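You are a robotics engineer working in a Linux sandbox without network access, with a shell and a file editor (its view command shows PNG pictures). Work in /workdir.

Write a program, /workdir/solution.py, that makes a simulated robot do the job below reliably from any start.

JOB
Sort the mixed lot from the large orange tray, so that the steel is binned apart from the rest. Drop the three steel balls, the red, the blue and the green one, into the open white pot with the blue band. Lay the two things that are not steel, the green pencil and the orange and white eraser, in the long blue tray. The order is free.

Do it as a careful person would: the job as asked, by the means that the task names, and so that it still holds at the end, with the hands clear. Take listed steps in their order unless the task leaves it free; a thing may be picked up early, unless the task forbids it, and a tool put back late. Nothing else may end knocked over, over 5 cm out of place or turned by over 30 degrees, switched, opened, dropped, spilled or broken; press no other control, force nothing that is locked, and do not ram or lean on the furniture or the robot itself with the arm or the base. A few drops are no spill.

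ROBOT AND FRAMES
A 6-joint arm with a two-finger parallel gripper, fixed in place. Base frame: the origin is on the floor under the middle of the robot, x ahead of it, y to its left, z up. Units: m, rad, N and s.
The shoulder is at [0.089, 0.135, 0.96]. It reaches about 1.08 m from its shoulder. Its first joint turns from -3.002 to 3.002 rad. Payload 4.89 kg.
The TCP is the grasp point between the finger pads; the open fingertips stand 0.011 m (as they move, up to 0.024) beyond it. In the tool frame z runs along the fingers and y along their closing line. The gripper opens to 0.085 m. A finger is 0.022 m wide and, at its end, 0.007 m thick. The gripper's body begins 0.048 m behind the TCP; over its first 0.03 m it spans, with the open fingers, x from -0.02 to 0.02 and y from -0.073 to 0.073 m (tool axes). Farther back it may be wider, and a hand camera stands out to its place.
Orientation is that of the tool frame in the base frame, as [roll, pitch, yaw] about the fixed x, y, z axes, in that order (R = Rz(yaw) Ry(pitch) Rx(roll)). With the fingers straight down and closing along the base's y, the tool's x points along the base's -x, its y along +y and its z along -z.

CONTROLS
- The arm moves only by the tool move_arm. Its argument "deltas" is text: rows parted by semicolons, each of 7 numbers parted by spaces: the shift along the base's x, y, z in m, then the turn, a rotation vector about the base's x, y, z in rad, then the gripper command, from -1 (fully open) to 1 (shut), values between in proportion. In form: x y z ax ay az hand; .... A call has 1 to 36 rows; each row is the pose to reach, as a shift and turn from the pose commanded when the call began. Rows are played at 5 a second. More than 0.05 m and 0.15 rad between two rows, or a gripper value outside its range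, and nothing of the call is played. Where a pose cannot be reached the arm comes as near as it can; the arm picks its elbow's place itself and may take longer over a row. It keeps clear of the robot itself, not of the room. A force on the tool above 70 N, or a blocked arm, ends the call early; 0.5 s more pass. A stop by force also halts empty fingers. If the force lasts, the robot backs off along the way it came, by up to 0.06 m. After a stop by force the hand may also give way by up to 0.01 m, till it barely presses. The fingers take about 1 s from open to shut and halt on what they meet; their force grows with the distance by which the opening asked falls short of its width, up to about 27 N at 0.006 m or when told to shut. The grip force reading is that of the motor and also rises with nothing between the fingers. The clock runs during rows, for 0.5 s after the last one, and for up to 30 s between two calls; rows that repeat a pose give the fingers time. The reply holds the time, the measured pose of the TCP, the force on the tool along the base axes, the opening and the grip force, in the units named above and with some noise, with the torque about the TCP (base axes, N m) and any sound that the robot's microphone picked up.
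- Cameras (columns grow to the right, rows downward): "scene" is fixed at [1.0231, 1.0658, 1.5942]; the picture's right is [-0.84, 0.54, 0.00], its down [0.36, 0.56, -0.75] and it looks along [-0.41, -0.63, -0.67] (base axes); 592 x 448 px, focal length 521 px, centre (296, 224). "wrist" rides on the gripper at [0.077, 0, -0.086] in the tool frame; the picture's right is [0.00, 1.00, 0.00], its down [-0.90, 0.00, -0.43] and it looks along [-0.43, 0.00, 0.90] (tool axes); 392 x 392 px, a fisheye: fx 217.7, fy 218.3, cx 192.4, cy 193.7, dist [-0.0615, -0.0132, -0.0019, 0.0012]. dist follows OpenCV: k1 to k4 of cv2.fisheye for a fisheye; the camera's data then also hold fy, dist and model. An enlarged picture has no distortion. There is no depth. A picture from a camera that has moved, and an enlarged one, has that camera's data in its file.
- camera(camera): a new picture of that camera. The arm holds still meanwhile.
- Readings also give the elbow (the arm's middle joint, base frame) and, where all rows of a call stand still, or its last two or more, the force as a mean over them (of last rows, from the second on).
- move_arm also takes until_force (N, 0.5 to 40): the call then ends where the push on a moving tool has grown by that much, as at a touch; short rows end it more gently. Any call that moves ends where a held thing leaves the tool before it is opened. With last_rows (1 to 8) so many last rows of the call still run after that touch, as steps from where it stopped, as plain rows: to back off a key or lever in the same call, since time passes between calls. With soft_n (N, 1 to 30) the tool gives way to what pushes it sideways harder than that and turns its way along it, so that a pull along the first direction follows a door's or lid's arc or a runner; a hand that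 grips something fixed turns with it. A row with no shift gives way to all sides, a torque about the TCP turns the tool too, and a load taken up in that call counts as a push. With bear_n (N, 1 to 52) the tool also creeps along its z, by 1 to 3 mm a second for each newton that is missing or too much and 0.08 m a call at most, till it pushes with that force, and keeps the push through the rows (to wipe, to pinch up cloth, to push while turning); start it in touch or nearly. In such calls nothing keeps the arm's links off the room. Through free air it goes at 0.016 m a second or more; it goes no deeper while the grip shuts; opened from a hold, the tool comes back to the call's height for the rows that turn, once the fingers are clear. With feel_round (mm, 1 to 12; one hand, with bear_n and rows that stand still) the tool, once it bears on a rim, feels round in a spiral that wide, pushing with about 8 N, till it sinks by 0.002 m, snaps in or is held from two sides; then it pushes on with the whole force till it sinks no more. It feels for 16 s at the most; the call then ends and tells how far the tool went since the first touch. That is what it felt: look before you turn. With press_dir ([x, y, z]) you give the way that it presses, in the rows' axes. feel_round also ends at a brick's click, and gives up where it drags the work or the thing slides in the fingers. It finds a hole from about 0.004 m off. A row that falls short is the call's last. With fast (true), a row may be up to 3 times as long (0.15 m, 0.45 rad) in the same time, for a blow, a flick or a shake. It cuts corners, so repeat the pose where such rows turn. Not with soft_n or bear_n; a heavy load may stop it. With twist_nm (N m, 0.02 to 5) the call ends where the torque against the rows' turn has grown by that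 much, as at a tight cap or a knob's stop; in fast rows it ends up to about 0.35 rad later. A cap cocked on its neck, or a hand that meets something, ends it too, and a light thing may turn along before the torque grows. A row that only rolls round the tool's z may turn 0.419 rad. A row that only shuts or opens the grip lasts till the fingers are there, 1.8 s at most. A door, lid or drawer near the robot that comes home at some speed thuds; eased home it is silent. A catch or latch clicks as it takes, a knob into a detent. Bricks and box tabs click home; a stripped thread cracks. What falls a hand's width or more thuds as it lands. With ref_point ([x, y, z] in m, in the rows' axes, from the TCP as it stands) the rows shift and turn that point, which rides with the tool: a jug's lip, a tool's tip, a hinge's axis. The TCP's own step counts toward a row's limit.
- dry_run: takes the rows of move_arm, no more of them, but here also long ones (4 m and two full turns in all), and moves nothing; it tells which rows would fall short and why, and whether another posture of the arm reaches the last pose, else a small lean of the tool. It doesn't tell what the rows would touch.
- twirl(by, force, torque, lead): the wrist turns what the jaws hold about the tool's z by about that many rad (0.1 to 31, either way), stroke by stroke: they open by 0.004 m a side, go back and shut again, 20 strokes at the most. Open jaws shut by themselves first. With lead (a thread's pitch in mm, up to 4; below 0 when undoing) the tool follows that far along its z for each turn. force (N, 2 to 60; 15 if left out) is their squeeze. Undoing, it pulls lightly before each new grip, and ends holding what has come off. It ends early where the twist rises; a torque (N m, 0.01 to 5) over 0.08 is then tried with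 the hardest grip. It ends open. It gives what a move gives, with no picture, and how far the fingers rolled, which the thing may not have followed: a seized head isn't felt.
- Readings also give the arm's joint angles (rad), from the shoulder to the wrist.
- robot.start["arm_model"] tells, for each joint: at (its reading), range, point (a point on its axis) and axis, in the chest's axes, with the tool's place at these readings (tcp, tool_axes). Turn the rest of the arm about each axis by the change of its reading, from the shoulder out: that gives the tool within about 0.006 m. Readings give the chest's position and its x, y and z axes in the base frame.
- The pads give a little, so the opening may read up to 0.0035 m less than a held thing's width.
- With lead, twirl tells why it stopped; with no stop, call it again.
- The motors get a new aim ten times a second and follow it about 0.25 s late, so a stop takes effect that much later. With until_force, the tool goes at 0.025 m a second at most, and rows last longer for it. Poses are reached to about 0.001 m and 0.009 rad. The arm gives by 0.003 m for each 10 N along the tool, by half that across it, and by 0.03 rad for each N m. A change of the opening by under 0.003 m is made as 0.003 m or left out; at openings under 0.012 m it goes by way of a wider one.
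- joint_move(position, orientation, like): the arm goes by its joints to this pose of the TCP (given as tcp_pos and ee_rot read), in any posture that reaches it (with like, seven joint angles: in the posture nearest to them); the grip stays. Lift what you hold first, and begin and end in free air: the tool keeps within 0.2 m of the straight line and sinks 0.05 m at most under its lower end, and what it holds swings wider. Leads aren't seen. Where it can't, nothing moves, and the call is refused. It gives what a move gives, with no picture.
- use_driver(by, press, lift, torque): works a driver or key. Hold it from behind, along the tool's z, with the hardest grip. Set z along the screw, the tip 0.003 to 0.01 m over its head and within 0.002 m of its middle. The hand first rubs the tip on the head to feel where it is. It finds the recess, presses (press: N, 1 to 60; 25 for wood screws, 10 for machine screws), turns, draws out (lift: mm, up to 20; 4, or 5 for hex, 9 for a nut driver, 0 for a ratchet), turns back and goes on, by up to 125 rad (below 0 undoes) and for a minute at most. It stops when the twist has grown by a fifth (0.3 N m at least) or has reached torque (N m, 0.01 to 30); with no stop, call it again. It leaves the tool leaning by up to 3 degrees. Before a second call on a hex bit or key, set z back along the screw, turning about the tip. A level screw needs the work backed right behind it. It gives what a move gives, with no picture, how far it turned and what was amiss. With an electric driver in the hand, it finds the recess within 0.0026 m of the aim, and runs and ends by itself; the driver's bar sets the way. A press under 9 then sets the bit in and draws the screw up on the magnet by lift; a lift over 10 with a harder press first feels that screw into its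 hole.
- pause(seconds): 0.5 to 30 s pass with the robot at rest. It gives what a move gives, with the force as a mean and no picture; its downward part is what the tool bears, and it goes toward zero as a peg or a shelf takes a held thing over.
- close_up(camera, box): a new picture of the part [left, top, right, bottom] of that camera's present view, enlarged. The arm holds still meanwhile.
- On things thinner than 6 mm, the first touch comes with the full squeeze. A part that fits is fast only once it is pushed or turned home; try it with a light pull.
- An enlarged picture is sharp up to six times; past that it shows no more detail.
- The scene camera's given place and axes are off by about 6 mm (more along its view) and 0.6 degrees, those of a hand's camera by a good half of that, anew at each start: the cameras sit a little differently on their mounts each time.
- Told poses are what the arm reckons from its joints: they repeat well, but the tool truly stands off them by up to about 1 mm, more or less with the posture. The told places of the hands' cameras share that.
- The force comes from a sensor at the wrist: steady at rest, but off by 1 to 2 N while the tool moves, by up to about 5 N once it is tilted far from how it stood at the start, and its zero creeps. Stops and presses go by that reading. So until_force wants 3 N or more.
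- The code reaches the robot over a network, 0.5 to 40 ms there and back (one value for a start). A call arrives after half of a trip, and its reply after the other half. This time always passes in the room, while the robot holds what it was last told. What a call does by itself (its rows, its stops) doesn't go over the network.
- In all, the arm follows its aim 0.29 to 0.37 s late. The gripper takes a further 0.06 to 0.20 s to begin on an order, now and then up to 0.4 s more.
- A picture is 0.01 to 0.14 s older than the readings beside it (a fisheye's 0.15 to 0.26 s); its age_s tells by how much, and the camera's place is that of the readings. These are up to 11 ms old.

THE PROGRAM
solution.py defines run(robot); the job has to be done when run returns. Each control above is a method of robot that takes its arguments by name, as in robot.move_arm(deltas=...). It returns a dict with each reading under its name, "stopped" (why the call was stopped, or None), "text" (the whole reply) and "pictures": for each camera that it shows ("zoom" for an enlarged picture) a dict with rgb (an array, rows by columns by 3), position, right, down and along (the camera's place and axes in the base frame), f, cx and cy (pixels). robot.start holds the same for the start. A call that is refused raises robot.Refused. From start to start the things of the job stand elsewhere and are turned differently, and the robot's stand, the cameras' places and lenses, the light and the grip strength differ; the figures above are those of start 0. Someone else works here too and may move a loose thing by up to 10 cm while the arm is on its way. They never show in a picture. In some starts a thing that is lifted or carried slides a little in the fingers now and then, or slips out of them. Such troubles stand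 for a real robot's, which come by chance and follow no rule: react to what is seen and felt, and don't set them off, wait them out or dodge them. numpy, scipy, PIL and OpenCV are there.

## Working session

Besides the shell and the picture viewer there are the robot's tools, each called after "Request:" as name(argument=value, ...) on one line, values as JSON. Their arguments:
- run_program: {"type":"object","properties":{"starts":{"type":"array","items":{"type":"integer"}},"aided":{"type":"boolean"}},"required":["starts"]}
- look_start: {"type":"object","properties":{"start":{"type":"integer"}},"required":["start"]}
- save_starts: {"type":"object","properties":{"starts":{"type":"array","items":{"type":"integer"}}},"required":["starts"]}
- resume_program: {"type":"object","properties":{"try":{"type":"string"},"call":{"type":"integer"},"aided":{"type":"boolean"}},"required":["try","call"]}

Start 0 reads:
clock: 0.0
tcp_pos: [0.5508, 0.0305, 1.0819]
ee_rot: [-3.141, 0.002, -3.14]
wrist_force: [0.0, 0.0, 0.0]
moment: [0.0, 0.0, 0.0]
grip_width: 0.0853
grasp_force: 0.1
joint angles: [-0.215, -0.035, 0.0, 1.761, 1.728, 1.571, -0.216]
elbow: [0.0468, 0.01, 1.3848]
chest position: [0.0, 0.0, 0.96]
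chest axes: [[1.0, 0.0004, 0.0], [-0.0004, 1.0, 0.0], [0.0, 0.0, 1.0]]
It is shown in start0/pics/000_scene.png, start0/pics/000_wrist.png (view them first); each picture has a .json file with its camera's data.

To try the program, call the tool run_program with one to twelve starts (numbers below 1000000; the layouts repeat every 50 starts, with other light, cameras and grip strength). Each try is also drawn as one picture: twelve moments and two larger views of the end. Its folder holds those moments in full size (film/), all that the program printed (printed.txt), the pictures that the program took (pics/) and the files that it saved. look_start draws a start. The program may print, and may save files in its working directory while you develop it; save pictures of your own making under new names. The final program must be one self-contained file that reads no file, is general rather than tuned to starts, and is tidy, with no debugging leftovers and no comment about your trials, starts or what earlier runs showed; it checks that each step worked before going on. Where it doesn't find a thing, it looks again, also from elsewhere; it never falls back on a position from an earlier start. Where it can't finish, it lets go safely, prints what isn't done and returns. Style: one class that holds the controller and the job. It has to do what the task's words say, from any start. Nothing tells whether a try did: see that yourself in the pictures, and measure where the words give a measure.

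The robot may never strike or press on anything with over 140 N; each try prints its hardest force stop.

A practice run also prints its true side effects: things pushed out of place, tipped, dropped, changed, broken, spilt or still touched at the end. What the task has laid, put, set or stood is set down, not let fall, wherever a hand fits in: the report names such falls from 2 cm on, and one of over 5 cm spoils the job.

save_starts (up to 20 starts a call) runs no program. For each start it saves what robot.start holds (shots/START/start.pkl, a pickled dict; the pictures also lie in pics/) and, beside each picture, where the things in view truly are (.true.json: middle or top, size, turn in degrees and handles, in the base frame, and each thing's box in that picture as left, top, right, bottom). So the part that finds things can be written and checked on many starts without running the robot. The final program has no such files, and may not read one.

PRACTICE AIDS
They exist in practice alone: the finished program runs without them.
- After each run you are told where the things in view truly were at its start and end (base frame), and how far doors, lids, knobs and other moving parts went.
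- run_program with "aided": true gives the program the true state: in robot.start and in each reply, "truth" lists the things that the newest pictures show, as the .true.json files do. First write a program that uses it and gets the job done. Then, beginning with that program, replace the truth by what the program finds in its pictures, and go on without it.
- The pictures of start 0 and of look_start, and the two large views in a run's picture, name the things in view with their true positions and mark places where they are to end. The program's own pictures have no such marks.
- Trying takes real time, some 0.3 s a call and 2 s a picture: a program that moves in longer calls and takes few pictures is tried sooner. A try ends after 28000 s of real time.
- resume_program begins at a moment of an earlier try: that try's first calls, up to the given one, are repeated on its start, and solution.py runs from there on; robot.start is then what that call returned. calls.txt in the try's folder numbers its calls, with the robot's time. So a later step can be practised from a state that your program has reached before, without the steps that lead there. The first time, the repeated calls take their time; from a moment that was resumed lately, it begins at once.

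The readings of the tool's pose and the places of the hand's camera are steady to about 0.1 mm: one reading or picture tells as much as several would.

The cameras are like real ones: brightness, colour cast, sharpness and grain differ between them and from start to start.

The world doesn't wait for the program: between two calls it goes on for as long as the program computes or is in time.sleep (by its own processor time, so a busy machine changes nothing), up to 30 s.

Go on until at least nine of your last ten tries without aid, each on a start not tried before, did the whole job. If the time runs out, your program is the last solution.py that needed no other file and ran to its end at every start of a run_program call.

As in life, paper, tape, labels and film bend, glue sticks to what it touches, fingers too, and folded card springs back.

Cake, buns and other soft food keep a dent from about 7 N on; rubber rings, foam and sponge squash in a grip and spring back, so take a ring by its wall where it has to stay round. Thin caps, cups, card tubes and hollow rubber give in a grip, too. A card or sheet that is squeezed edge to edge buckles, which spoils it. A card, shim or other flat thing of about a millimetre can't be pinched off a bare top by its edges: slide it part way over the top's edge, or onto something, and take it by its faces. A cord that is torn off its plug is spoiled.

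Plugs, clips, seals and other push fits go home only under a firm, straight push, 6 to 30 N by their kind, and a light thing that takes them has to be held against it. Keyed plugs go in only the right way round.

```bash
cd /workdir; ls -laR . | head -50; cat start0/pics/*.json; nproc; python3 -c "import cv2, numpy, scipy; print(cv2.__version__, numpy.__version__, scipy.__version__)"; pip list 2>/dev/null
```

```text
.:
total 16
drwxr-xr-x  4 agent agent 4096 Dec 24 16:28 .
drwxr-xr-x 22 root  root  4096 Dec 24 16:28 ..
drwxr-xr-x  2 agent agent 4096 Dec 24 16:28 pics
drwxr-xr-x  3 agent agent 4096 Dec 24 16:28 start0

./pics:
total 8
drwxr-xr-x 2 agent agent 4096 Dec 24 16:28 .
drwxr-xr-x 4 agent agent 4096 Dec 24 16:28 ..

./start0:
total 12
drwxr-xr-x 3 agent agent 4096 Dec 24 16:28 .
drwxr-xr-x 4 agent agent 4096 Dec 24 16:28 ..
drwxr-xr-x 2 agent agent 4096 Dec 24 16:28 pics

./start0/pics:
total 572
drwxr-xr-x 2 agent agent   4096 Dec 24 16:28 .
drwxr-xr-x 3 agent agent   4096 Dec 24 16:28 ..
-rw-r--r-- 1 agent agent    197 Jan  1  1970 000_scene.json
-rw-r--r-- 1 agent agent 363587 Jan  1  1970 000_scene.png
-rw-r--r-- 1 agent agent    274 Jan  1  1970 000_wrist.json
-rw-r--r-- 1 agent agent 201122 Jan  1  1970 000_wrist.png
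{"position": [1.0231, 1.0658, 1.5942], "right": [-0.8398, 0.5428, 0.0], "down": [0.3612, 0.5588, -0.7465], "along": [-0.4053, -0.627, -0.6653], "f": 521.4, "cx": 296.0, "cy": 224.0, "age_s": 0.123}{"position": [0.4744, 0.0303, 1.168], "right": [-0.0005, 1.0, -0.0012], "down": [0.9021, 0.0008, 0.4315], "along": [0.4315, -0.0009, -0.9021], "f": 217.7, "cx": 192.4, "cy": 193.7, "fy": 218.3, "dist": [-0.0615, -0.0132, -0.0019, 0.0012], "model": "fisheye", "age_s": 0.221}2
4.12.0 2.3.5 1.16.1
```

View /workdir/start0/pics/000_scene.png

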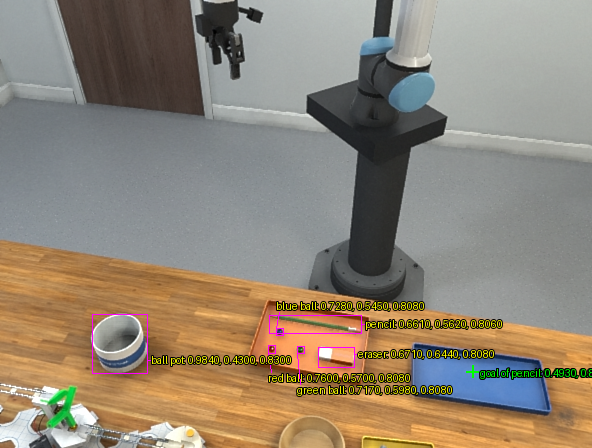

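View /workdir/start0/pics/000_wrist.png

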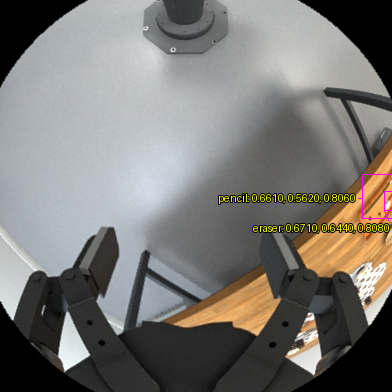

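Request:
save_starts(starts=[0,1,2,3,4,5,6,7,8,9,10,11,12,13,14,15,16,17,18,19])

```text
shots/0: start.pkl, pics/000_scene.true.json, pics/000_wrist.true.json
shots/1: start.pkl, pics/000_scene.true.json, pics/000_wrist.true.json
shots/2: start.pkl, pics/000_scene.true.json, pics/000_wrist.true.json
shots/3: start.pkl, pics/000_scene.true.json, pics/000_wrist.true.json
shots/4: start.pkl, pics/000_scene.true.json, pics/000_wrist.true.json
shots/5: start.pkl, pics/000_scene.true.json, pics/000_wrist.true.json
shots/6: start.pkl, pics/000_scene.true.json, pics/000_wrist.true.json
shots/7: start.pkl, pics/000_scene.true.json, pics/000_wrist.true.json
shots/8: start.pkl, pics/000_scene.true.json, pics/000_wrist.true.json
shots/9: start.pkl, pics/000_scene.true.json, pics/000_wrist.true.json
shots/10: start.pkl, pics/000_scene.true.json, pics/000_wrist.true.json
shots/11: start.pkl, pics/000_scene.true.json, pics/000_wrist.true.json
shots/12: start.pkl, pics/000_scene.true.json, pics/000_wrist.true.json
shots/13: start.pkl, pics/000_scene.true.json, pics/000_wrist.true.json
shots/14: start.pkl, pics/000_scene.true.json, pics/000_wrist.true.json
shots/15: start.pkl, pics/000_scene.true.json, pics/000_wrist.true.json
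shots/16: start.pkl, pics/000_scene.true.json, pics/000_wrist.true.json
shots/17: start.pkl, pics/000_scene.true.json, pics/000_wrist.true.json
shots/18: start.pkl, pics/000_scene.true.json, pics/000_wrist.true.json
shots/19: start.pkl, pics/000_scene.true.json, pics/000_wrist.true.json
```

Request:
look_start(start=1)

```text
clock: 0.0
tcp_pos: [0.1574, 0.6063, 1.0851]
ee_rot: [-3.141, 0.0, -3.141]
wrist_force: [0.0, 0.0, 0.0]
moment: [0.0, 0.0, 0.0]
grip_width: 0.0851
grasp_force: 0.0
joint angles: [1.19, 0.262, 0.0, 1.421, 1.682, 1.571, 1.19]
elbow: [0.0942, 0.1049, 1.371]
chest position: [-0.0001, 0.0, 0.96]
chest axes: [[1.0, 0.0004, 0.0], [-0.0004, 1.0, 0.0], [0.0, 0.0, 1.0]]
pictures: runs/002_start1/pics/000_scene.png, runs/002_start1/pics/000_wrist.png
```

Request:
save_starts(starts=[20,21,22,23,24,25,26,27,28,29])

```text
shots/20: start.pkl, pics/000_scene.true.json, pics/000_wrist.true.json
shots/21: start.pkl, pics/000_scene.true.json, pics/000_wrist.true.json
shots/22: start.pkl, pics/000_scene.true.json, pics/000_wrist.true.json
shots/23: start.pkl, pics/000_scene.true.json, pics/000_wrist.true.json
shots/24: start.pkl, pics/000_scene.true.json, pics/000_wrist.true.json
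shots/25: start.pkl, pics/000_scene.true.json, pics/000_wrist.true.json
shots/26: start.pkl, pics/000_scene.true.json, pics/000_wrist.true.json
shots/27: start.pkl, pics/000_scene.true.json, pics/000_wrist.true.json
shots/28: start.pkl, pics/000_scene.true.json, pics/000_wrist.true.json
shots/29: start.pkl, pics/000_scene.true.json, pics/000_wrist.true.json
```

```bash
cd /workdir; ls -R shots/0; cat shots/0/pics/*true.json; python3 -c "
import pickle
d=pickle.load(open('shots/0/start.pkl','rb'))
for k,v in d.items():
    if k=='pictures':
        for c,p in v.items(): print(c,{a:(b if a!='rgb' else (b.shape,b.dtype)) for a,b in p.items()})
    else: print(k,repr(v))
"
```

```text
shots/0:
pics
start.pkl

shots/0/pics:
000_scene.json
000_scene.png
000_scene.true.json
000_wrist.json
000_wrist.png
000_wrist.true.json
{"time_s": 0.0, "things": [{"name": "red ball", "centre": [0.76, 0.57, 0.808], "size": [0.013, 0.013, 0.013], "yaw": -45.0, "tilt": 0, "foot_top_z": [0.802, 0.815], "box": [268, 345, 275, 353]}, {"name": "ball pot", "centre": [0.984, 0.43, 0.83], "size": [0.083, 0.083, 0.06], "yaw": 38.0, "tilt": 0, "foot_top_z": [0.8, 0.86], "box": [92, 314, 147, 373]}, {"name": "blue ball", "centre": [0.728, 0.545, 0.808], "size": [0.013, 0.013, 0.013], "yaw": -45.0, "tilt": 0, "foot_top_z": [0.802, 0.815], "box": [276, 328, 283, 335]}, {"name": "green ball", "centre": [0.717, 0.598, 0.808], "size": [0.013, 0.013, 0.013], "yaw": -45.0, "tilt": 0, "foot_top_z": [0.802, 0.815], "box": [297, 346, 304, 353]}, {"name": "eraser", "centre": [0.671, 0.644, 0.808], "size": [0.062, 0.022, 0.012], "yaw": -45.0, "tilt": 0, "foot_top_z": [0.802, 0.814], "box": [318, 347, 354, 367]}, {"name": "blue rail tray", "top": [0.493, 0.808, 0.802], "size": [0.214, 0.094], "yaw": -42.0}, {"name":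 "pencil", "centre": [0.661, 0.562, 0.806], "size": [0.172, 0.008, 0.008], "yaw": -45.0, "tilt": 0, "foot_top_z": [0.802, 0.81], "box": [269, 315, 361, 333]}]}{"time_s": 0.0, "things": [{"name": "red ball", "centre": [0.76, 0.57, 0.808], "size": [0.013, 0.013, 0.013], "yaw": -45.0, "tilt": 0, "foot_top_z": [0.802, 0.815]}, {"name": "ball pot", "centre": [0.984, 0.43, 0.83], "size": [0.083, 0.083, 0.06], "yaw": 38.0, "tilt": 0, "foot_top_z": [0.8, 0.86]}, {"name": "blue ball", "centre": [0.728, 0.545, 0.808], "size": [0.013, 0.013, 0.013], "yaw": -45.0, "tilt": 0, "foot_top_z": [0.802, 0.815]}, {"name": "green ball", "centre": [0.717, 0.598, 0.808], "size": [0.013, 0.013, 0.013], "yaw": -45.0, "tilt": 0, "foot_top_z": [0.802, 0.815]}, {"name": "eraser", "centre": [0.671, 0.644, 0.808], "size": [0.062, 0.022, 0.012], "yaw": -45.0, "tilt": 0, "foot_top_z": [0.802, 0.814], "box": [384, 191, 395, 210]}, {"name": "blue rail tray", "top": [0.493, 0.808, 0.802], "size": [0.214, 0.094], "yaw": -42.0}, {"name": "pencil", "centre": [0.661, 0.562, 0.806], "size": [0.172, 0.008, 0.008], "yaw": -45.0, "tilt": 0, "foot_top_z": [0.802, 0.81], "box": [362, 174, 393, 218]}]}stopped None
text 'clock: 0.0\ntcp_pos: [0.5508, 0.0305, 1.0819]\nee_rot: [-3.141, 0.002, -3.14]\nwrist_force: [0.0, 0.0, 0.0]\nmoment: [0.0, 0.0, 0.0]\ngrip_width: 0.0853\ngrasp_force: 0.1\njoint angles: [-0.215, -0.035, 0.0, 1.761, 1.728, 1.571, -0.216]\nelbow: [0.0468, 0.01, 1.3848]\nchest position: [0.0, 0.0, 0.96]\nchest axes: [[1.0, 0.0004, 0.0], [-0.0004, 1.0, 0.0], [0.0, 0.0, 1.0]]'
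clock 0.0
tcp_pos [0.5508, 0.0305, 1.0819]
ee_rot [-3.141, 0.002, -3.14]
wrist_force [0.0, 0.0, 0.0]
moment [0.0, 0.0, 0.0]
grip_width 0.0853
grasp_force 0.1
joint angles [-0.215, -0.035, 0.0, 1.761, 1.728, 1.571, -0.216]
elbow [0.0468, 0.01, 1.3848]
chest position [0.0, 0.0, 0.96]
chest axes [[1.0, 0.0004, 0.0], [-0.0004, 1.0, 0.0], [0.0, 0.0, 1.0]]
scene {'position': array([1.0231, 1.0658, 1.5942]), 'right': array([-0.8398,  0.5428,  0.    ]), 'down': array([ 0.3612,  0.5588, -0.7465]), 'along': array([-0.4053, -0.627 , -0.6653]), 'f': 521.4, 'cx': 296.0, 'cy': 224.0, 'age_s': 0.123, 'rgb': ((448, 592, 3), dtype('uint8'))}
wrist {'position': array([0.4744, 0.0303, 1.168 ]), 'right': array([-5.0e-04,  1.0e+00, -1.2e-03]), 'down': array([9.021e-01, 8.000e-04, 4.315e-01]), 'along': array([ 4.315e-01, -9.000e-04, -9.021e-01]), 'f': 217.7, 'cx': 192.4, 'cy': 193.7, 'fy': 218.3, 'dist': array([-0.0615, -0.0132, -0.0019,  0.0012]), 'model': 'fisheye', 'age_s': 0.221, 'rgb': ((392, 392, 3), dtype('uint8'))}
arm_model {'at': [-0.21468, -0.03403, 0.0, 1.76069, 1.72805, 1.57062, -0.2159], 'range': [[-2.96706, 2.96706], [-1.65806, 1.95477], [0.0, 0.0], [0.03491, 2.86234], [-1.15192, 4.76475], [-2.96706, 2.96706], [-3.05433, 3.05433]], 'point': [[0.06, 0.0, 0.0], [0.0894, 0.1348, 0.0], [0.0894, 0.1348, 0.0], [0.0474, 0.0099, 0.4248], [0.4257, -0.0726, 0.3639], [0.4528, 0.0515, 0.3639], [0.5506, 0.0302, 0.2641]], 'axis': [[0.0, 0.0, 1.0], [0.213, 0.977, 0.0], [0.0, 0.0, 0.0], [0.213, 0.977, 0.0], [-0.213, -0.977, 0.0], [-0.977, 0.213, -0.0014], [0.0015, -0.0001, -1.0]], 'slides': [False, False, False, False, False, False, False], 'tcp': [0.5508, 0.0302, 0.122], 'tool_axes': [[-1.0, -0.0013, -0.0015], [-0.0013, 1.0, -0.0001], [0.0015, -0.0001, -1.0]]}
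```

```bash
cd /workdir; cat > tools_show.py <<'E'
import pickle, json, numpy as np, cv2
for s in range(30):
    d=pickle.load(open(f'shots/{s}/start.pkl','rb'))
    t=json.load(open(f'shots/{s}/pics/000_scene.true.json'))
    print(s,d['tcp_pos'],d['ee_rot'],d['joint angles'],d['chest position'],d['pictures']['scene']['position'],d['pictures']['scene']['f'],d['pictures']['scene']['rgb'].shape)
    for x in sorted(t['things'],key=lambda x:x['name']):
        print('    ',x['name'],x.get('centre',x.get('top')),x['size'],x['yaw'],x.get('box'))
for k in range(5):
    ims=[pickle.load(open(f'shots/{s}/start.pkl','rb'))['pictures']['scene']['rgb'] for s in range(6*k,6*k+6)]
    ims=[cv2.resize(i,(592,448)) for i in ims]
    m=np.vstack([np.hstack(ims[:3]),np.hstack(ims[3:])])
    cv2.imwrite(f'pics/m{k}.png',m[...,::-1])
E
python3 tools_show.py
```

```text
0 [0.5508, 0.0305, 1.0819] [-3.141, 0.002, -3.14] [-0.215, -0.035, 0.0, 1.761, 1.728, 1.571, -0.216] [0.0, 0.0, 0.96] [1.0231 1.0658 1.5942] 521.4 (448, 592, 3)
     ball pot [0.984, 0.43, 0.83] [0.083, 0.083, 0.06] 38.0 [92, 314, 147, 373]
     blue ball [0.728, 0.545, 0.808] [0.013, 0.013, 0.013] -45.0 [276, 328, 283, 335]
     blue rail tray [0.493, 0.808, 0.802] [0.214, 0.094] -42.0 None
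     eraser [0.671, 0.644, 0.808] [0.062, 0.022, 0.012] -45.0 [318, 347, 354, 367]
     green ball [0.717, 0.598, 0.808] [0.013, 0.013, 0.013] -45.0 [297, 346, 304, 353]
     pencil [0.661, 0.562, 0.806] [0.172, 0.008, 0.008] -45.0 [269, 315, 361, 333]
     red ball [0.76, 0.57, 0.808] [0.013, 0.013, 0.013] -45.0 [268, 345, 275, 353]
1 [0.1574, 0.6063, 1.0851] [-3.141, 0.0, -3.141] [1.19, 0.262, 0.0, 1.421, 1.682, 1.571, 1.19] [-0.0001, 0.0, 0.96] [-0.0603  0.9966  1.5367] 396.0 (448, 592, 3)
     ball pot [0.782, 0.376, 0.83] [0.083, 0.083, 0.06] 51.0 [241, 148, 269, 179]
     blue rail tray [0.337, 0.797, 0.802] [0.214, 0.094] 111.0 None
     blue rail tray [0.337, 0.797, 0.807] [0.22, 0.1, 0.014] 111.0 [180, 296, 279, 408]
     eraser [0.636, 0.608, 0.808] [0.062, 0.022, 0.012] -45.0 [216, 218, 229, 237]
     pencil [0.626, 0.527, 0.806] [0.172, 0.008, 0.008] -45.0 [244, 196, 253, 239]
2 [0.3302, 0.3818, 1.078] [-3.141, 0.0, 3.142] [0.665, -0.091, 0.0, 1.824, 1.733, 1.571, 0.665] [0.0, -0.0, 0.96] [-0.0961  0.6859  1.6114] 437.9 (448, 592, 3)
     ball pot [0.942, 0.351, 0.83] [0.083, 0.083, 0.06] 41.0 [302, 150, 330, 182]
     blue rail tray [0.457, 0.783, 0.802] [0.214, 0.094] 166.0 None
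     eraser [0.672, 0.643, 0.808] [0.062, 0.022, 0.012] -45.0 [224, 242, 245, 263]
     pencil [0.661, 0.562, 0.806] [0.172, 0.008, 0.008] -45.0 [247, 228, 286, 273]
3 [0.3172, 0.456, 1.125] [3.142, 0.0, -3.141] [0.798, 0.033, 0.0, 1.583, 1.616, 1.571, 0.799] [-0.0001, 0.0001, 0.96] [1.1845 0.8196 1.6646] 481.3 (448, 592, 3)
     ball pot [0.945, 0.51, 0.83] [0.083, 0.083, 0.06] 41.0 [155, 347, 208, 405]
     blue ball [0.693, 0.58, 0.808] [0.013, 0.013, 0.013] -45.0 [274, 280, 280, 286]
     blue rail tray [0.35, 0.885, 0.802] [0.214, 0.094] -11.0 None
     eraser [0.636, 0.679, 0.808] [0.062, 0.022, 0.012] -45.0 [316, 268, 347, 287]
     green ball [0.682, 0.633, 0.808] [0.013, 0.013, 0.013] -45.0 [300, 284, 306, 291]
     pencil [0.626, 0.598, 0.806] [0.172, 0.008, 0.008] -45.0 [258, 248, 334, 275]
     red ball [0.725, 0.605, 0.808] [0.013, 0.013, 0.013] -45.0 [279, 296, 285, 303]
4 [0.4371, 0.4215, 1.1524] [-3.141, 0.0, -3.141] [0.6, 0.136, 0.0, 1.401, 1.538, 1.571, 0.6] [0.0001, -0.0, 0.96] [0.149  1.1547 1.4766] 445.4 (448, 592, 3)
     ball pot [0.894, 0.479, 0.83] [0.083, 0.083, 0.06] -104.0 [192, 169, 226, 204]
     blue rail tray [0.495, 0.813, 0.802] [0.214, 0.094] -5.0 None
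     eraser [0.671, 0.644, 0.808] [0.062, 0.022, 0.012] -45.0 [226, 250, 238, 273]
     pencil [0.661, 0.562, 0.806] [0.172, 0.008, 0.008] -45.0 [254, 221, 265, 270]
5 [0.0845, 0.5352, 1.1594] [3.14, 0.0, 3.142] [1.272, 0.063, 0.0, 1.464, 1.527, 1.571, 1.272] [-0.0001, -0.0001, 0.9601] [1.1579 1.1094 1.1718] 602.6 (448, 592, 3)
     ball pot [0.789, 0.441, 0.83] [0.083, 0.083, 0.06] 162.0 [91, 302, 158, 370]
     blue ball [0.728, 0.544, 0.808] [0.013, 0.013, 0.013] -45.0 [206, 356, 216, 366]
     blue rail tray [0.461, 0.806, 0.802] [0.214, 0.094] 60.0 None
     eraser [0.672, 0.643, 0.808] [0.062, 0.022, 0.012] -45.0 [272, 364, 323, 381]
     green ball [0.718, 0.598, 0.808] [0.013, 0.013, 0.013] -45.0 [240, 367, 250, 378]
     pencil [0.661, 0.562, 0.806] [0.172, 0.008, 0.008] -45.0 [193, 347, 324, 353]
     red ball [0.76, 0.569, 0.808] [0.013, 0.013, 0.013] -45.0 [198, 371, 208, 382]
6 [0.5565, 0.0946, 1.0785] [3.142, 0.0, -3.142] [-0.08, 0.002, 0.0, 1.735, 1.737, 1.571, -0.08] [0.0001, 0.0001, 0.9598] [1.0942 0.2028 1.7168] 526.1 (448, 592, 3)
     ball pot [0.887, 0.237, 0.83] [0.083, 0.083, 0.06] 101.0 [263, 336, 313, 394]
     blue ball [0.693, 0.439, 0.808] [0.013, 0.013, 0.013] -45.0 [363, 239, 369, 246]
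     blue rail tray [0.383, 0.738, 0.802] [0.214, 0.094] 149.0 None
     eraser [0.636, 0.538, 0.808] [0.062, 0.022, 0.012] -45.0 [393, 192, 416, 221]
     green ball [0.682, 0.492, 0.808] [0.013, 0.013, 0.013] -45.0 [387, 228, 394, 235]
     pencil [0.626, 0.456, 0.806] [0.172, 0.008, 0.008] -45.0 [342, 179, 384, 247]
     red ball [0.725, 0.463, 0.808] [0.013, 0.013, 0.013] -45.0 [380, 251, 387, 257]
7 [0.3077, 0.3068, 1.1727] [3.142, 0.0, 3.142] [0.545, -0.283, 0.0, 1.733, 1.45, 1.571, 0.546] [0.0001, 0.0, 0.96] [1.065  0.5023 1.7237] 461.3 (448, 592, 3)
     ball pot [0.816, 0.317, 0.83] [0.083, 0.083, 0.06] 78.0 [193, 334, 240, 385]
     blue rail tray [0.289, 0.849, 0.802] [0.214, 0.094] 167.0 None
     eraser [0.601, 0.643, 0.808] [0.062, 0.022, 0.012] -45.0 [375, 274, 402, 298]
     pencil [0.59, 0.562, 0.806] [0.172, 0.008, 0.008] -45.0 [320, 255, 381, 300]
     red ball [0.689, 0.569, 0.808] [0.013, 0.013, 0.013] -45.0 [348, 316, 354, 322]
8 [0.1863, 0.3934, 1.1264] [-3.142, 0.0, -3.14] [0.93, -0.239, 0.0, 1.822, 1.581, 1.571, 0.929] [-0.0, -0.0002, 0.9599] [1.26   0.3703 1.6024] 411.8 (448, 592, 3)
     ball pot [0.932, 0.403, 0.83] [0.083, 0.083, 0.06] 109.0 [259, 335, 302, 388]
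     blue rail tray [0.407, 0.836, 0.802] [0.214, 0.094] 168.0 None
     eraser [0.636, 0.608, 0.808] [0.062, 0.022, 0.012] -45.0 [337, 232, 357, 253]
     pencil [0.626, 0.527, 0.806] [0.172, 0.008, 0.008] -45.0 [293, 222, 334, 266]
9 [0.5509, 0.1884, 1.1542] [3.141, 0.0, -3.142] [0.108, 0.038, 0.0, 1.503, 1.541, 1.571, 0.108] [-0.0001, -0.0001, 0.9599] [1.2715 0.4399 1.5168] 566.8 (448, 592, 3)
     ball pot [0.846, 0.27, 0.83] [0.083, 0.083, 0.06] 108.0 [164, 318, 228, 392]
     blue ball [0.693, 0.509, 0.808] [0.013, 0.013, 0.013] -45.0 [364, 288, 372, 296]
     blue rail tray [0.425, 0.747, 0.802] [0.214, 0.094] -35.0 None
     eraser [0.636, 0.608, 0.808] [0.062, 0.022, 0.012] -45.0 [411, 256, 446, 285]
     green ball [0.682, 0.562, 0.808] [0.013, 0.013, 0.013] -45.0 [397, 286, 405, 294]
     pencil [0.626, 0.527, 0.806] [0.172, 0.008, 0.008] -45.0 [339, 238, 414, 290]
     red ball [0.725, 0.534, 0.808] [0.013, 0.013, 0.013] -45.0 [380, 306, 388, 314]
10 [0.4017, 0.4361, 1.1422] [-3.142, 0.0, -3.141] [0.661, 0.106, 0.0, 1.459, 1.566, 1.571, 0.661] [-0.0001, 0.0, 0.9599] [1.295  0.4858 1.207 ] 600.7 (448, 592, 3)
     ball pot [0.732, 0.34, 0.83] [0.083, 0.083, 0.06] -20.0 [156, 344, 235, 434]
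     blue ball [0.657, 0.474, 0.808] [0.013, 0.013, 0.013] -45.0 [316, 367, 327, 378]
     blue rail tray [0.337, 0.759, 0.802] [0.214, 0.094] -20.0 None
     eraser [0.601, 0.573, 0.808] [0.062, 0.022, 0.012] -45.0 [378, 338, 422, 368]
     green ball [0.647, 0.527, 0.808] [0.013, 0.013, 0.013] -45.0 [360, 365, 371, 375]
     orange block tray [0.619, 0.52, 0.808] [0.2, 0.14, 0.016] -45.0 [264, 311, 451, 420]
     pencil [0.59, 0.492, 0.806] [0.172, 0.008, 0.008] -45.0 [285, 325, 382, 372]
     red ball [0.689, 0.499, 0.808] [0.013, 0.013, 0.013] -45.0 [337, 383, 348, 395]
11 [0.3956, 0.2039, 1.1645] [3.141, 0.002, 3.141] [0.199, -0.29, 0.0, 1.761, 1.473, 1.571, 0.197] [-0.0, 0.0, 0.96] [1.3151 0.344  1.6055] 430.8 (448, 592, 3)
     ball pot [0.975, 0.303, 0.83] [0.083, 0.083, 0.06] -98.0 [238, 345, 284, 401]
     blue rail tray [0.443, 0.759, 0.802] [0.214, 0.094] -56.0 None
     eraser [0.636, 0.679, 0.808] [0.062, 0.022, 0.012] -45.0 [402, 223, 423, 244]
     pencil [0.626, 0.598, 0.806] [0.172, 0.008, 0.008] -45.0 [358, 212, 399, 254]
12 [0.1755, 0.5324, 1.123] [3.142, 0.0, -3.141] [1.108, 0.086, 0.0, 1.532, 1.618, 1.571, 1.108] [-0.0, -0.0, 0.96] [ 0.5949 -0.1284  1.6452] 493.0 (448, 592, 3)
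     ball pot [0.926, 0.443, 0.83] [0.083, 0.083, 0.06] 129.0 [441, 279, 490, 330]
     blue rail tray [0.419, 0.837, 0.802] [0.214, 0.094] 137.0 None
     eraser [0.636, 0.608, 0.808] [0.062, 0.022, 0.012] -45.0 [306, 235, 332, 257]
     pencil [0.626, 0.527, 0.806] [0.172, 0.008, 0.008] -45.0 [286, 251, 345, 300]
13 [0.5523, 0.2005, 1.1099] [3.141, 0.002, 3.142] [0.133, 0.056, 0.0, 1.599, 1.655, 1.571, 0.133] [0.0001, -0.0001, 0.9599] [1.1311 0.9125 1.5711] 541.9 (448, 592, 3)
     ball pot [0.878, 0.37, 0.83] [0.083, 0.083, 0.06] 42.0 [86, 307, 146, 371]
     blue ball [0.693, 0.509, 0.808] [0.013, 0.013, 0.013] -45.0 [252, 311, 260, 318]
     blue rail tray [0.364, 0.835, 0.802] [0.214, 0.094] 86.0 None
     eraser [0.636, 0.608, 0.808] [0.062, 0.022, 0.012] -45.0 [303, 312, 340, 330]
     green ball [0.682, 0.562, 0.808] [0.013, 0.013, 0.013] -45.0 [280, 322, 288, 329]
     pencil [0.626, 0.527, 0.806] [0.172, 0.008, 0.008] -45.0 [238, 289, 334, 303]
     red ball [0.725, 0.534, 0.808] [0.013, 0.013, 0.013] -45.0 [252, 330, 259, 338]
14 [0.5232, 0.2015, 1.082] [3.141, 0.0, -3.141] [0.141, 0.0, 0.0, 1.728, 1.726, 1.571, 0.141] [-0.0001, -0.0001, 0.9599] [0.7422 1.1299 1.6112] 506.6 (448, 592, 3)
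     ball pot [0.897, 0.402, 0.83] [0.083, 0.083, 0.06] 119.0 [111, 210, 160, 260]
     blue ball [0.693, 0.509, 0.808] [0.013, 0.013, 0.013] -45.0 [242, 263, 248, 270]
     blue rail tray [0.4, 0.798, 0.802] [0.214, 0.094] 38.0 None
     eraser [0.636, 0.608, 0.808] [0.062, 0.022, 0.012] -45.0 [267, 290, 300, 316]
     green ball [0.682, 0.562, 0.808] [0.013, 0.013, 0.013] -45.0 [252, 284, 258, 290]
     pencil [0.626, 0.527, 0.806] [0.172, 0.008, 0.008] -45.0 [244, 249, 319, 289]
     red ball [0.725, 0.534, 0.808] [0.013, 0.013, 0.013] -45.0 [228, 276, 234, 282]
15 [0.4067, 0.1843, 1.154] [-3.14, 0.005, 3.14] [0.141, -0.293, 0.0, 1.791, 1.503, 1.573, 0.143] [-0.0001, 0.0001, 0.9602] [-0.1489  0.8392  1.5254] 416.3 (448, 592, 3)
     ball pot [1.011, 0.242, 0.83] [0.083, 0.083, 0.06] 61.0 [271, 144, 294, 170]
     blue rail tray [0.448, 0.808, 0.802] [0.214, 0.094] 177.0 None
     eraser [0.672, 0.573, 0.808] [0.062, 0.022, 0.012] -45.0 [225, 237, 241, 256]
     pencil [0.661, 0.491, 0.806] [0.172, 0.008, 0.008] -45.0 [250, 221, 273, 260]
16 [0.3452, 0.2659, 1.1038] [-3.142, 0.0, 3.141] [0.4, -0.298, 0.0, 1.922, 1.623, 1.571, 0.4] [-0.0001, -0.0001, 0.9599] [ 1.035  -0.0504  1.4661] 615.4 (448, 592, 3)
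     ball pot [0.852, 0.442, 0.83] [0.083, 0.083, 0.06] -158.0 [407, 326, 479, 406]
     blue ball [0.658, 0.474, 0.808] [0.013, 0.013, 0.013] -45.0 [336, 285, 345, 293]
     blue rail tray [0.407, 0.782, 0.802] [0.214, 0.094] -13.0 None
     eraser [0.601, 0.573, 0.808] [0.062, 0.022, 0.012] -45.0 [344, 226, 362, 256]
     green ball [0.647, 0.527, 0.808] [0.013, 0.013, 0.013] -45.0 [353, 264, 361, 272]
     pencil [0.59, 0.491, 0.806] [0.172, 0.008, 0.008] -45.0 [310, 226, 320, 304]
     red ball [0.689, 0.499, 0.808] [0.013, 0.013, 0.013] -45.0 [363, 287, 372, 295]
17 [0.3717, 0.3342, 1.1393] [3.141, 0.002, 3.141] [0.524, -0.131, 0.0, 1.702, 1.574, 1.573, 0.524] [0.0001, 0.0001, 0.9598] [1.1262 0.3013 1.743 ] 445.8 (448, 592, 3)
     ball pot [0.956, 0.32, 0.83] [0.083, 0.083, 0.06] -136.0 [275, 349, 317, 397]
     blue rail tray [0.357, 0.791, 0.802] [0.214, 0.094] 143.0 None
     eraser [0.601, 0.573, 0.808] [0.062, 0.022, 0.012] -45.0 [363, 198, 384, 221]
     pencil [0.59, 0.491, 0.806] [0.172, 0.008, 0.008] -45.0 [320, 186, 360, 237]
18 [0.4237, 0.264, 1.1032] [-3.141, 0.0, -3.141] [0.325, -0.145, 0.0, 1.806, 1.662, 1.571, 0.325] [-0.0001, 0.0, 0.96] [ 0.9155 -0.1961  1.6077] 585.6 (448, 592, 3)
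     ball pot [0.936, 0.236, 0.83] [0.083, 0.083, 0.06] -124.0 [394, 356, 459, 428]
     blue ball [0.693, 0.509, 0.808] [0.013, 0.013, 0.013] -45.0 [330, 220, 337, 227]
     blue rail tray [0.371, 0.783, 0.802] [0.214, 0.094] 69.0 None
     eraser [0.636, 0.608, 0.808] [0.062, 0.022, 0.012] -45.0 [314, 169, 336, 195]
     green ball [0.682, 0.562, 0.808] [0.013, 0.013, 0.013] -45.0 [335, 200, 341, 207]
     pencil [0.626, 0.527, 0.806] [0.172, 0.008, 0.008] -45.0 [286, 178, 323, 241]
     red ball [0.725, 0.534, 0.808] [0.013, 0.013, 0.013] -45.0 [351, 216, 358, 223]
19 [0.3016, 0.4722, 1.1611] [-3.14, 0.002, -3.142] [0.843, 0.051, 0.0, 1.473, 1.524, 1.573, 0.843] [0.0002, -0.0001, 0.96] [0.2257 1.0284 1.6336] 404.5 (448, 592, 3)
     ball pot [0.865, 0.425, 0.83] [0.083, 0.083, 0.06] -89.0 [223, 153, 253, 188]
     blue rail tray [0.515, 0.839, 0.802] [0.214, 0.094] 146.0 None
     eraser [0.636, 0.679, 0.808] [0.062, 0.022, 0.012] -45.0 [236, 263, 247, 287]
     pencil [0.626, 0.598, 0.806] [0.172, 0.008, 0.008] -45.0 [261, 228, 271, 285]
20 [0.3672, 0.2613, 1.1424] [3.141, 0.0, -3.141] [0.367, -0.265, 0.0, 1.799, 1.534, 1.571, 0.367] [0.0001, -0.0, 0.96] [0.9463 0.9304 1.6431] 537.9 (448, 592, 3)
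     ball pot [0.77, 0.336, 0.83] [0.083, 0.083, 0.06] -98.0 [96, 283, 151, 340]
     blue ball [0.693, 0.509, 0.808] [0.013, 0.013, 0.013] -45.0 [218, 347, 226, 355]
     blue rail tray [0.387, 0.848, 0.802] [0.214, 0.094] -72.0 None
     eraser [0.636, 0.608, 0.808] [0.062, 0.022, 0.012] -45.0 [267, 359, 304, 374]
     green ball [0.682, 0.562, 0.808] [0.013, 0.013, 0.013] -45.0 [243, 363, 251, 371]
     pencil [0.626, 0.527, 0.806] [0.172, 0.008, 0.008] -45.0 [207, 332, 306, 337]
     red ball [0.725, 0.534, 0.808] [0.013, 0.013, 0.013] -45.0 [213, 369, 221, 376]
21 [0.5799, 0.0294, 1.076] [3.141, 0.0, 3.142] [-0.204, 0.04, 0.0, 1.702, 1.742, 1.571, -0.204] [-0.0001, 0.0, 0.96] [1.0408 0.1851 1.6851] 544.0 (448, 592, 3)
     ball pot [0.887, 0.365, 0.83] [0.083, 0.083, 0.06] 145.0 [359, 340, 418, 403]
     blue ball [0.728, 0.545, 0.808] [0.013, 0.013, 0.013] -45.0 [443, 251, 450, 259]
     blue rail tray [0.481, 0.712, 0.802] [0.214, 0.094] 138.0 None
     eraser [0.671, 0.644, 0.808] [0.062, 0.022, 0.012] -45.0 [471, 196, 494, 229]
     green ball [0.717, 0.598, 0.808] [0.013, 0.013, 0.013] -45.0 [467, 238, 475, 245]
     pencil [0.661, 0.562, 0.806] [0.172, 0.008, 0.008] -45.0 [421, 184, 456, 261]
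     red ball [0.76, 0.57, 0.808] [0.013, 0.013, 0.013] -45.0 [464, 263, 471, 270]
22 [0.2944, 0.3689, 1.1253] [3.141, 0.0, -3.141] [0.693, -0.178, 0.0, 1.777, 1.597, 1.571, 0.693] [0.0001, -0.0001, 0.9599] [1.1874 0.7082 1.5754] 587.5 (448, 592, 3)
     ball pot [0.876, 0.227, 0.83] [0.083, 0.083, 0.06] -3.0 [91, 332, 154, 400]
     blue ball [0.658, 0.474, 0.808] [0.013, 0.013, 0.013] -45.0 [331, 336, 339, 344]
     blue rail tray [0.394, 0.704, 0.802] [0.214, 0.094] 15.0 None
     eraser [0.601, 0.573, 0.808] [0.062, 0.022, 0.012] -45.0 [385, 330, 426, 352]
     green ball [0.647, 0.527, 0.808] [0.013, 0.013, 0.013] -45.0 [364, 345, 372, 353]
     pencil [0.59, 0.491, 0.806] [0.172, 0.008, 0.008] -45.0 [312, 305, 411, 329]
     red ball [0.689, 0.499, 0.808] [0.013, 0.013, 0.013] -45.0 [336, 357, 344, 365]
23 [0.2856, 0.4174, 1.0899] [-3.141, 0.0, -3.141] [0.789, -0.079, 0.0, 1.782, 1.703, 1.571, 0.789] [-0.0001, 0.0001, 0.96] [0.7509 0.9686 1.6802] 502.7 (448, 592, 3)
     ball pot [0.844, 0.305, 0.83] [0.083, 0.083, 0.06] -3.0 [121, 213, 168, 262]
     blue ball [0.622, 0.509, 0.808] [0.013, 0.013, 0.013] -45.0 [277, 291, 283, 297]
     blue rail tray [0.364, 0.739, 0.802] [0.214, 0.094] 51.0 None
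     blue rail tray [0.364, 0.739, 0.807] [0.22, 0.1, 0.014] 51.0 [417, 298, 494, 429]
     eraser [0.566, 0.608, 0.808] [0.062, 0.022, 0.012] -45.0 [308, 318, 343, 342]
     green ball [0.612, 0.562, 0.808] [0.013, 0.013, 0.013] -45.0 [291, 313, 298, 319]
     orange block tray [0.583, 0.555, 0.808] [0.2, 0.14, 0.016] -45.0 [244, 260, 369, 363]
     pencil [0.555, 0.527, 0.806] [0.172, 0.008, 0.008] -45.0 [275, 275, 357, 311]
     red ball [0.654, 0.534, 0.808] [0.013, 0.013, 0.013] -45.0 [265, 307, 272, 313]
24 [0.4471, 0.3814, 1.1635] [3.141, 0.0, -3.142] [0.529, 0.084, 0.0, 1.431, 1.515, 1.571, 0.529] [0.0002, 0.0, 0.96] [-0.4119  0.9253  1.456 ] 411.4 (448, 592, 3)
     ball pot [0.775, 0.376, 0.83] [0.083, 0.083, 0.06] -155.0 [270, 143, 294, 169]
     blue rail tray [0.134, 0.815, 0.802] [0.214, 0.094] 177.0 None
     eraser [0.424, 0.608, 0.808] [0.062, 0.022, 0.012] -45.0 [253, 224, 269, 241]
     orange block tray [0.442, 0.555, 0.808] [0.2, 0.14, 0.016] -45.0 [238, 199, 310, 252]
     pencil [0.414, 0.527, 0.806] [0.172, 0.008, 0.008] -45.0 [278, 210, 300, 246]
25 [0.2811, 0.4448, 1.1744] [3.141, 0.0, -3.141] [0.838, -0.03, 0.0, 1.52, 1.491, 1.571, 0.838] [-0.0001, -0.0, 0.9598] [1.1349 0.7856 1.6316] 488.9 (448, 592, 3)
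     ball pot [0.87, 0.412, 0.83] [0.083, 0.083, 0.06] 172.0 [143, 340, 197, 399]
     blue ball [0.693, 0.509, 0.808] [0.013, 0.013, 0.013] -45.0 [264, 315, 271, 321]
     blue rail tray [0.355, 0.8, 0.802] [0.214, 0.094] -6.0 None
     eraser [0.636, 0.608, 0.808] [0.062, 0.022, 0.012] -45.0 [309, 304, 342, 324]
     green ball [0.682, 0.562, 0.808] [0.013, 0.013, 0.013] -45.0 [291, 320, 298, 327]
     pencil [0.626, 0.527, 0.806] [0.172, 0.008, 0.008] -45.0 [248, 283, 331, 309]
     red ball [0.725, 0.534, 0.808] [0.013, 0.013, 0.013] -45.0 [268, 332, 275, 339]
26 [0.2189, 0.4014, 1.1208] [-3.141, 0.0, 3.141] [0.878, -0.194, 0.0, 1.801, 1.607, 1.571, 0.878] [-0.0, 0.0, 0.9601] [0.6712 1.1398 1.6756] 479.3 (448, 592, 3)
     ball pot [0.95, 0.311, 0.83] [0.083, 0.083, 0.06] 39.0 [131, 185, 171, 227]
     blue rail tray [0.436, 0.835, 0.802] [0.214, 0.094] -22.0 None
     eraser [0.636, 0.608, 0.808] [0.062, 0.022, 0.012] -45.0 [278, 294, 307, 319]
     pencil [0.626, 0.527, 0.806] [0.172, 0.008, 0.008] -45.0 [264, 253, 326, 296]
27 [0.5555, -0.0358, 1.177] [3.141, 0.0, 3.142] [-0.346, -0.03, 0.0, 1.513, 1.485, 1.571, -0.346] [-0.0001, -0.0, 0.9601] [1.2691 0.7042 1.5257] 484.8 (448, 592, 3)
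     ball pot [0.916, 0.418, 0.83] [0.083, 0.083, 0.06] 26.0 [201, 339, 255, 403]
     blue ball [0.693, 0.509, 0.808] [0.013, 0.013, 0.013] -45.0 [328, 298, 335, 305]
     blue rail tray [0.459, 0.75, 0.802] [0.214, 0.094] 64.0 None
     eraser [0.636, 0.608, 0.808] [0.062, 0.022, 0.012] -45.0 [373, 288, 407, 308]
     green ball [0.682, 0.562, 0.808] [0.013, 0.013, 0.013] -45.0 [356, 303, 363, 310]
     pencil [0.626, 0.527, 0.806] [0.172, 0.008, 0.008] -45.0 [311, 270, 391, 294]
     red ball [0.725, 0.534, 0.808] [0.013, 0.013, 0.013] -45.0 [334, 314, 341, 321]
28 [0.2862, 0.3845, 1.0913] [3.141, 0.0, 3.141] [0.735, -0.15, 0.0, 1.841, 1.691, 1.571, 0.733] [-0.0, -0.0, 0.9599] [1.2806 0.7599 1.1883] 579.9 (448, 592, 3)
     ball pot [0.797, 0.357, 0.83] [0.083, 0.083, 0.06] 38.0 [87, 331, 164, 412]
     blue ball [0.728, 0.544, 0.808] [0.013, 0.013, 0.013] -45.0 [291, 384, 302, 395]
     blue rail tray [0.485, 0.721, 0.802] [0.214, 0.094] 143.0 None
     eraser [0.672, 0.643, 0.808] [0.062, 0.022, 0.012] -45.0 [364, 369, 417, 396]
     green ball [0.718, 0.598, 0.808] [0.013, 0.013, 0.013] -45.0 [337, 388, 348, 400]
     pencil [0.661, 0.562, 0.806] [0.172, 0.008, 0.008] -45.0 [263, 351, 388, 383]
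     red ball [0.76, 0.569, 0.808] [0.013, 0.013, 0.013] -45.0 [301, 403, 313, 415]
29 [0.2515, 0.4287, 1.1089] [-3.142, 0.0, 3.14] [0.862, -0.096, 0.0, 1.749, 1.653, 1.571, 0.862] [0.0, -0.0, 0.9601] [1.0161 1.0125 1.6344] 483.9 (448, 592, 3)
     ball pot [0.94, 0.243, 0.83] [0.083, 0.083, 0.06] -11.0 [89, 258, 135, 305]
     blue ball [0.764, 0.509, 0.808] [0.013, 0.013, 0.013] -45.0 [246, 328, 253, 334]
     blue rail tray [0.407, 0.795, 0.802] [0.214, 0.094] -32.0 None
     eraser [0.707, 0.608, 0.808] [0.062, 0.022, 0.012] -45.0 [285, 344, 318, 360]
     green ball [0.753, 0.562, 0.808] [0.013, 0.013, 0.013] -45.0 [265, 344, 272, 350]
     pencil [0.697, 0.527, 0.806] [0.172, 0.008, 0.008] -45.0 [240, 315, 324, 328]
     red ball [0.795, 0.534, 0.808] [0.013, 0.013, 0.013] -45.0 [239, 345, 246, 351]
```

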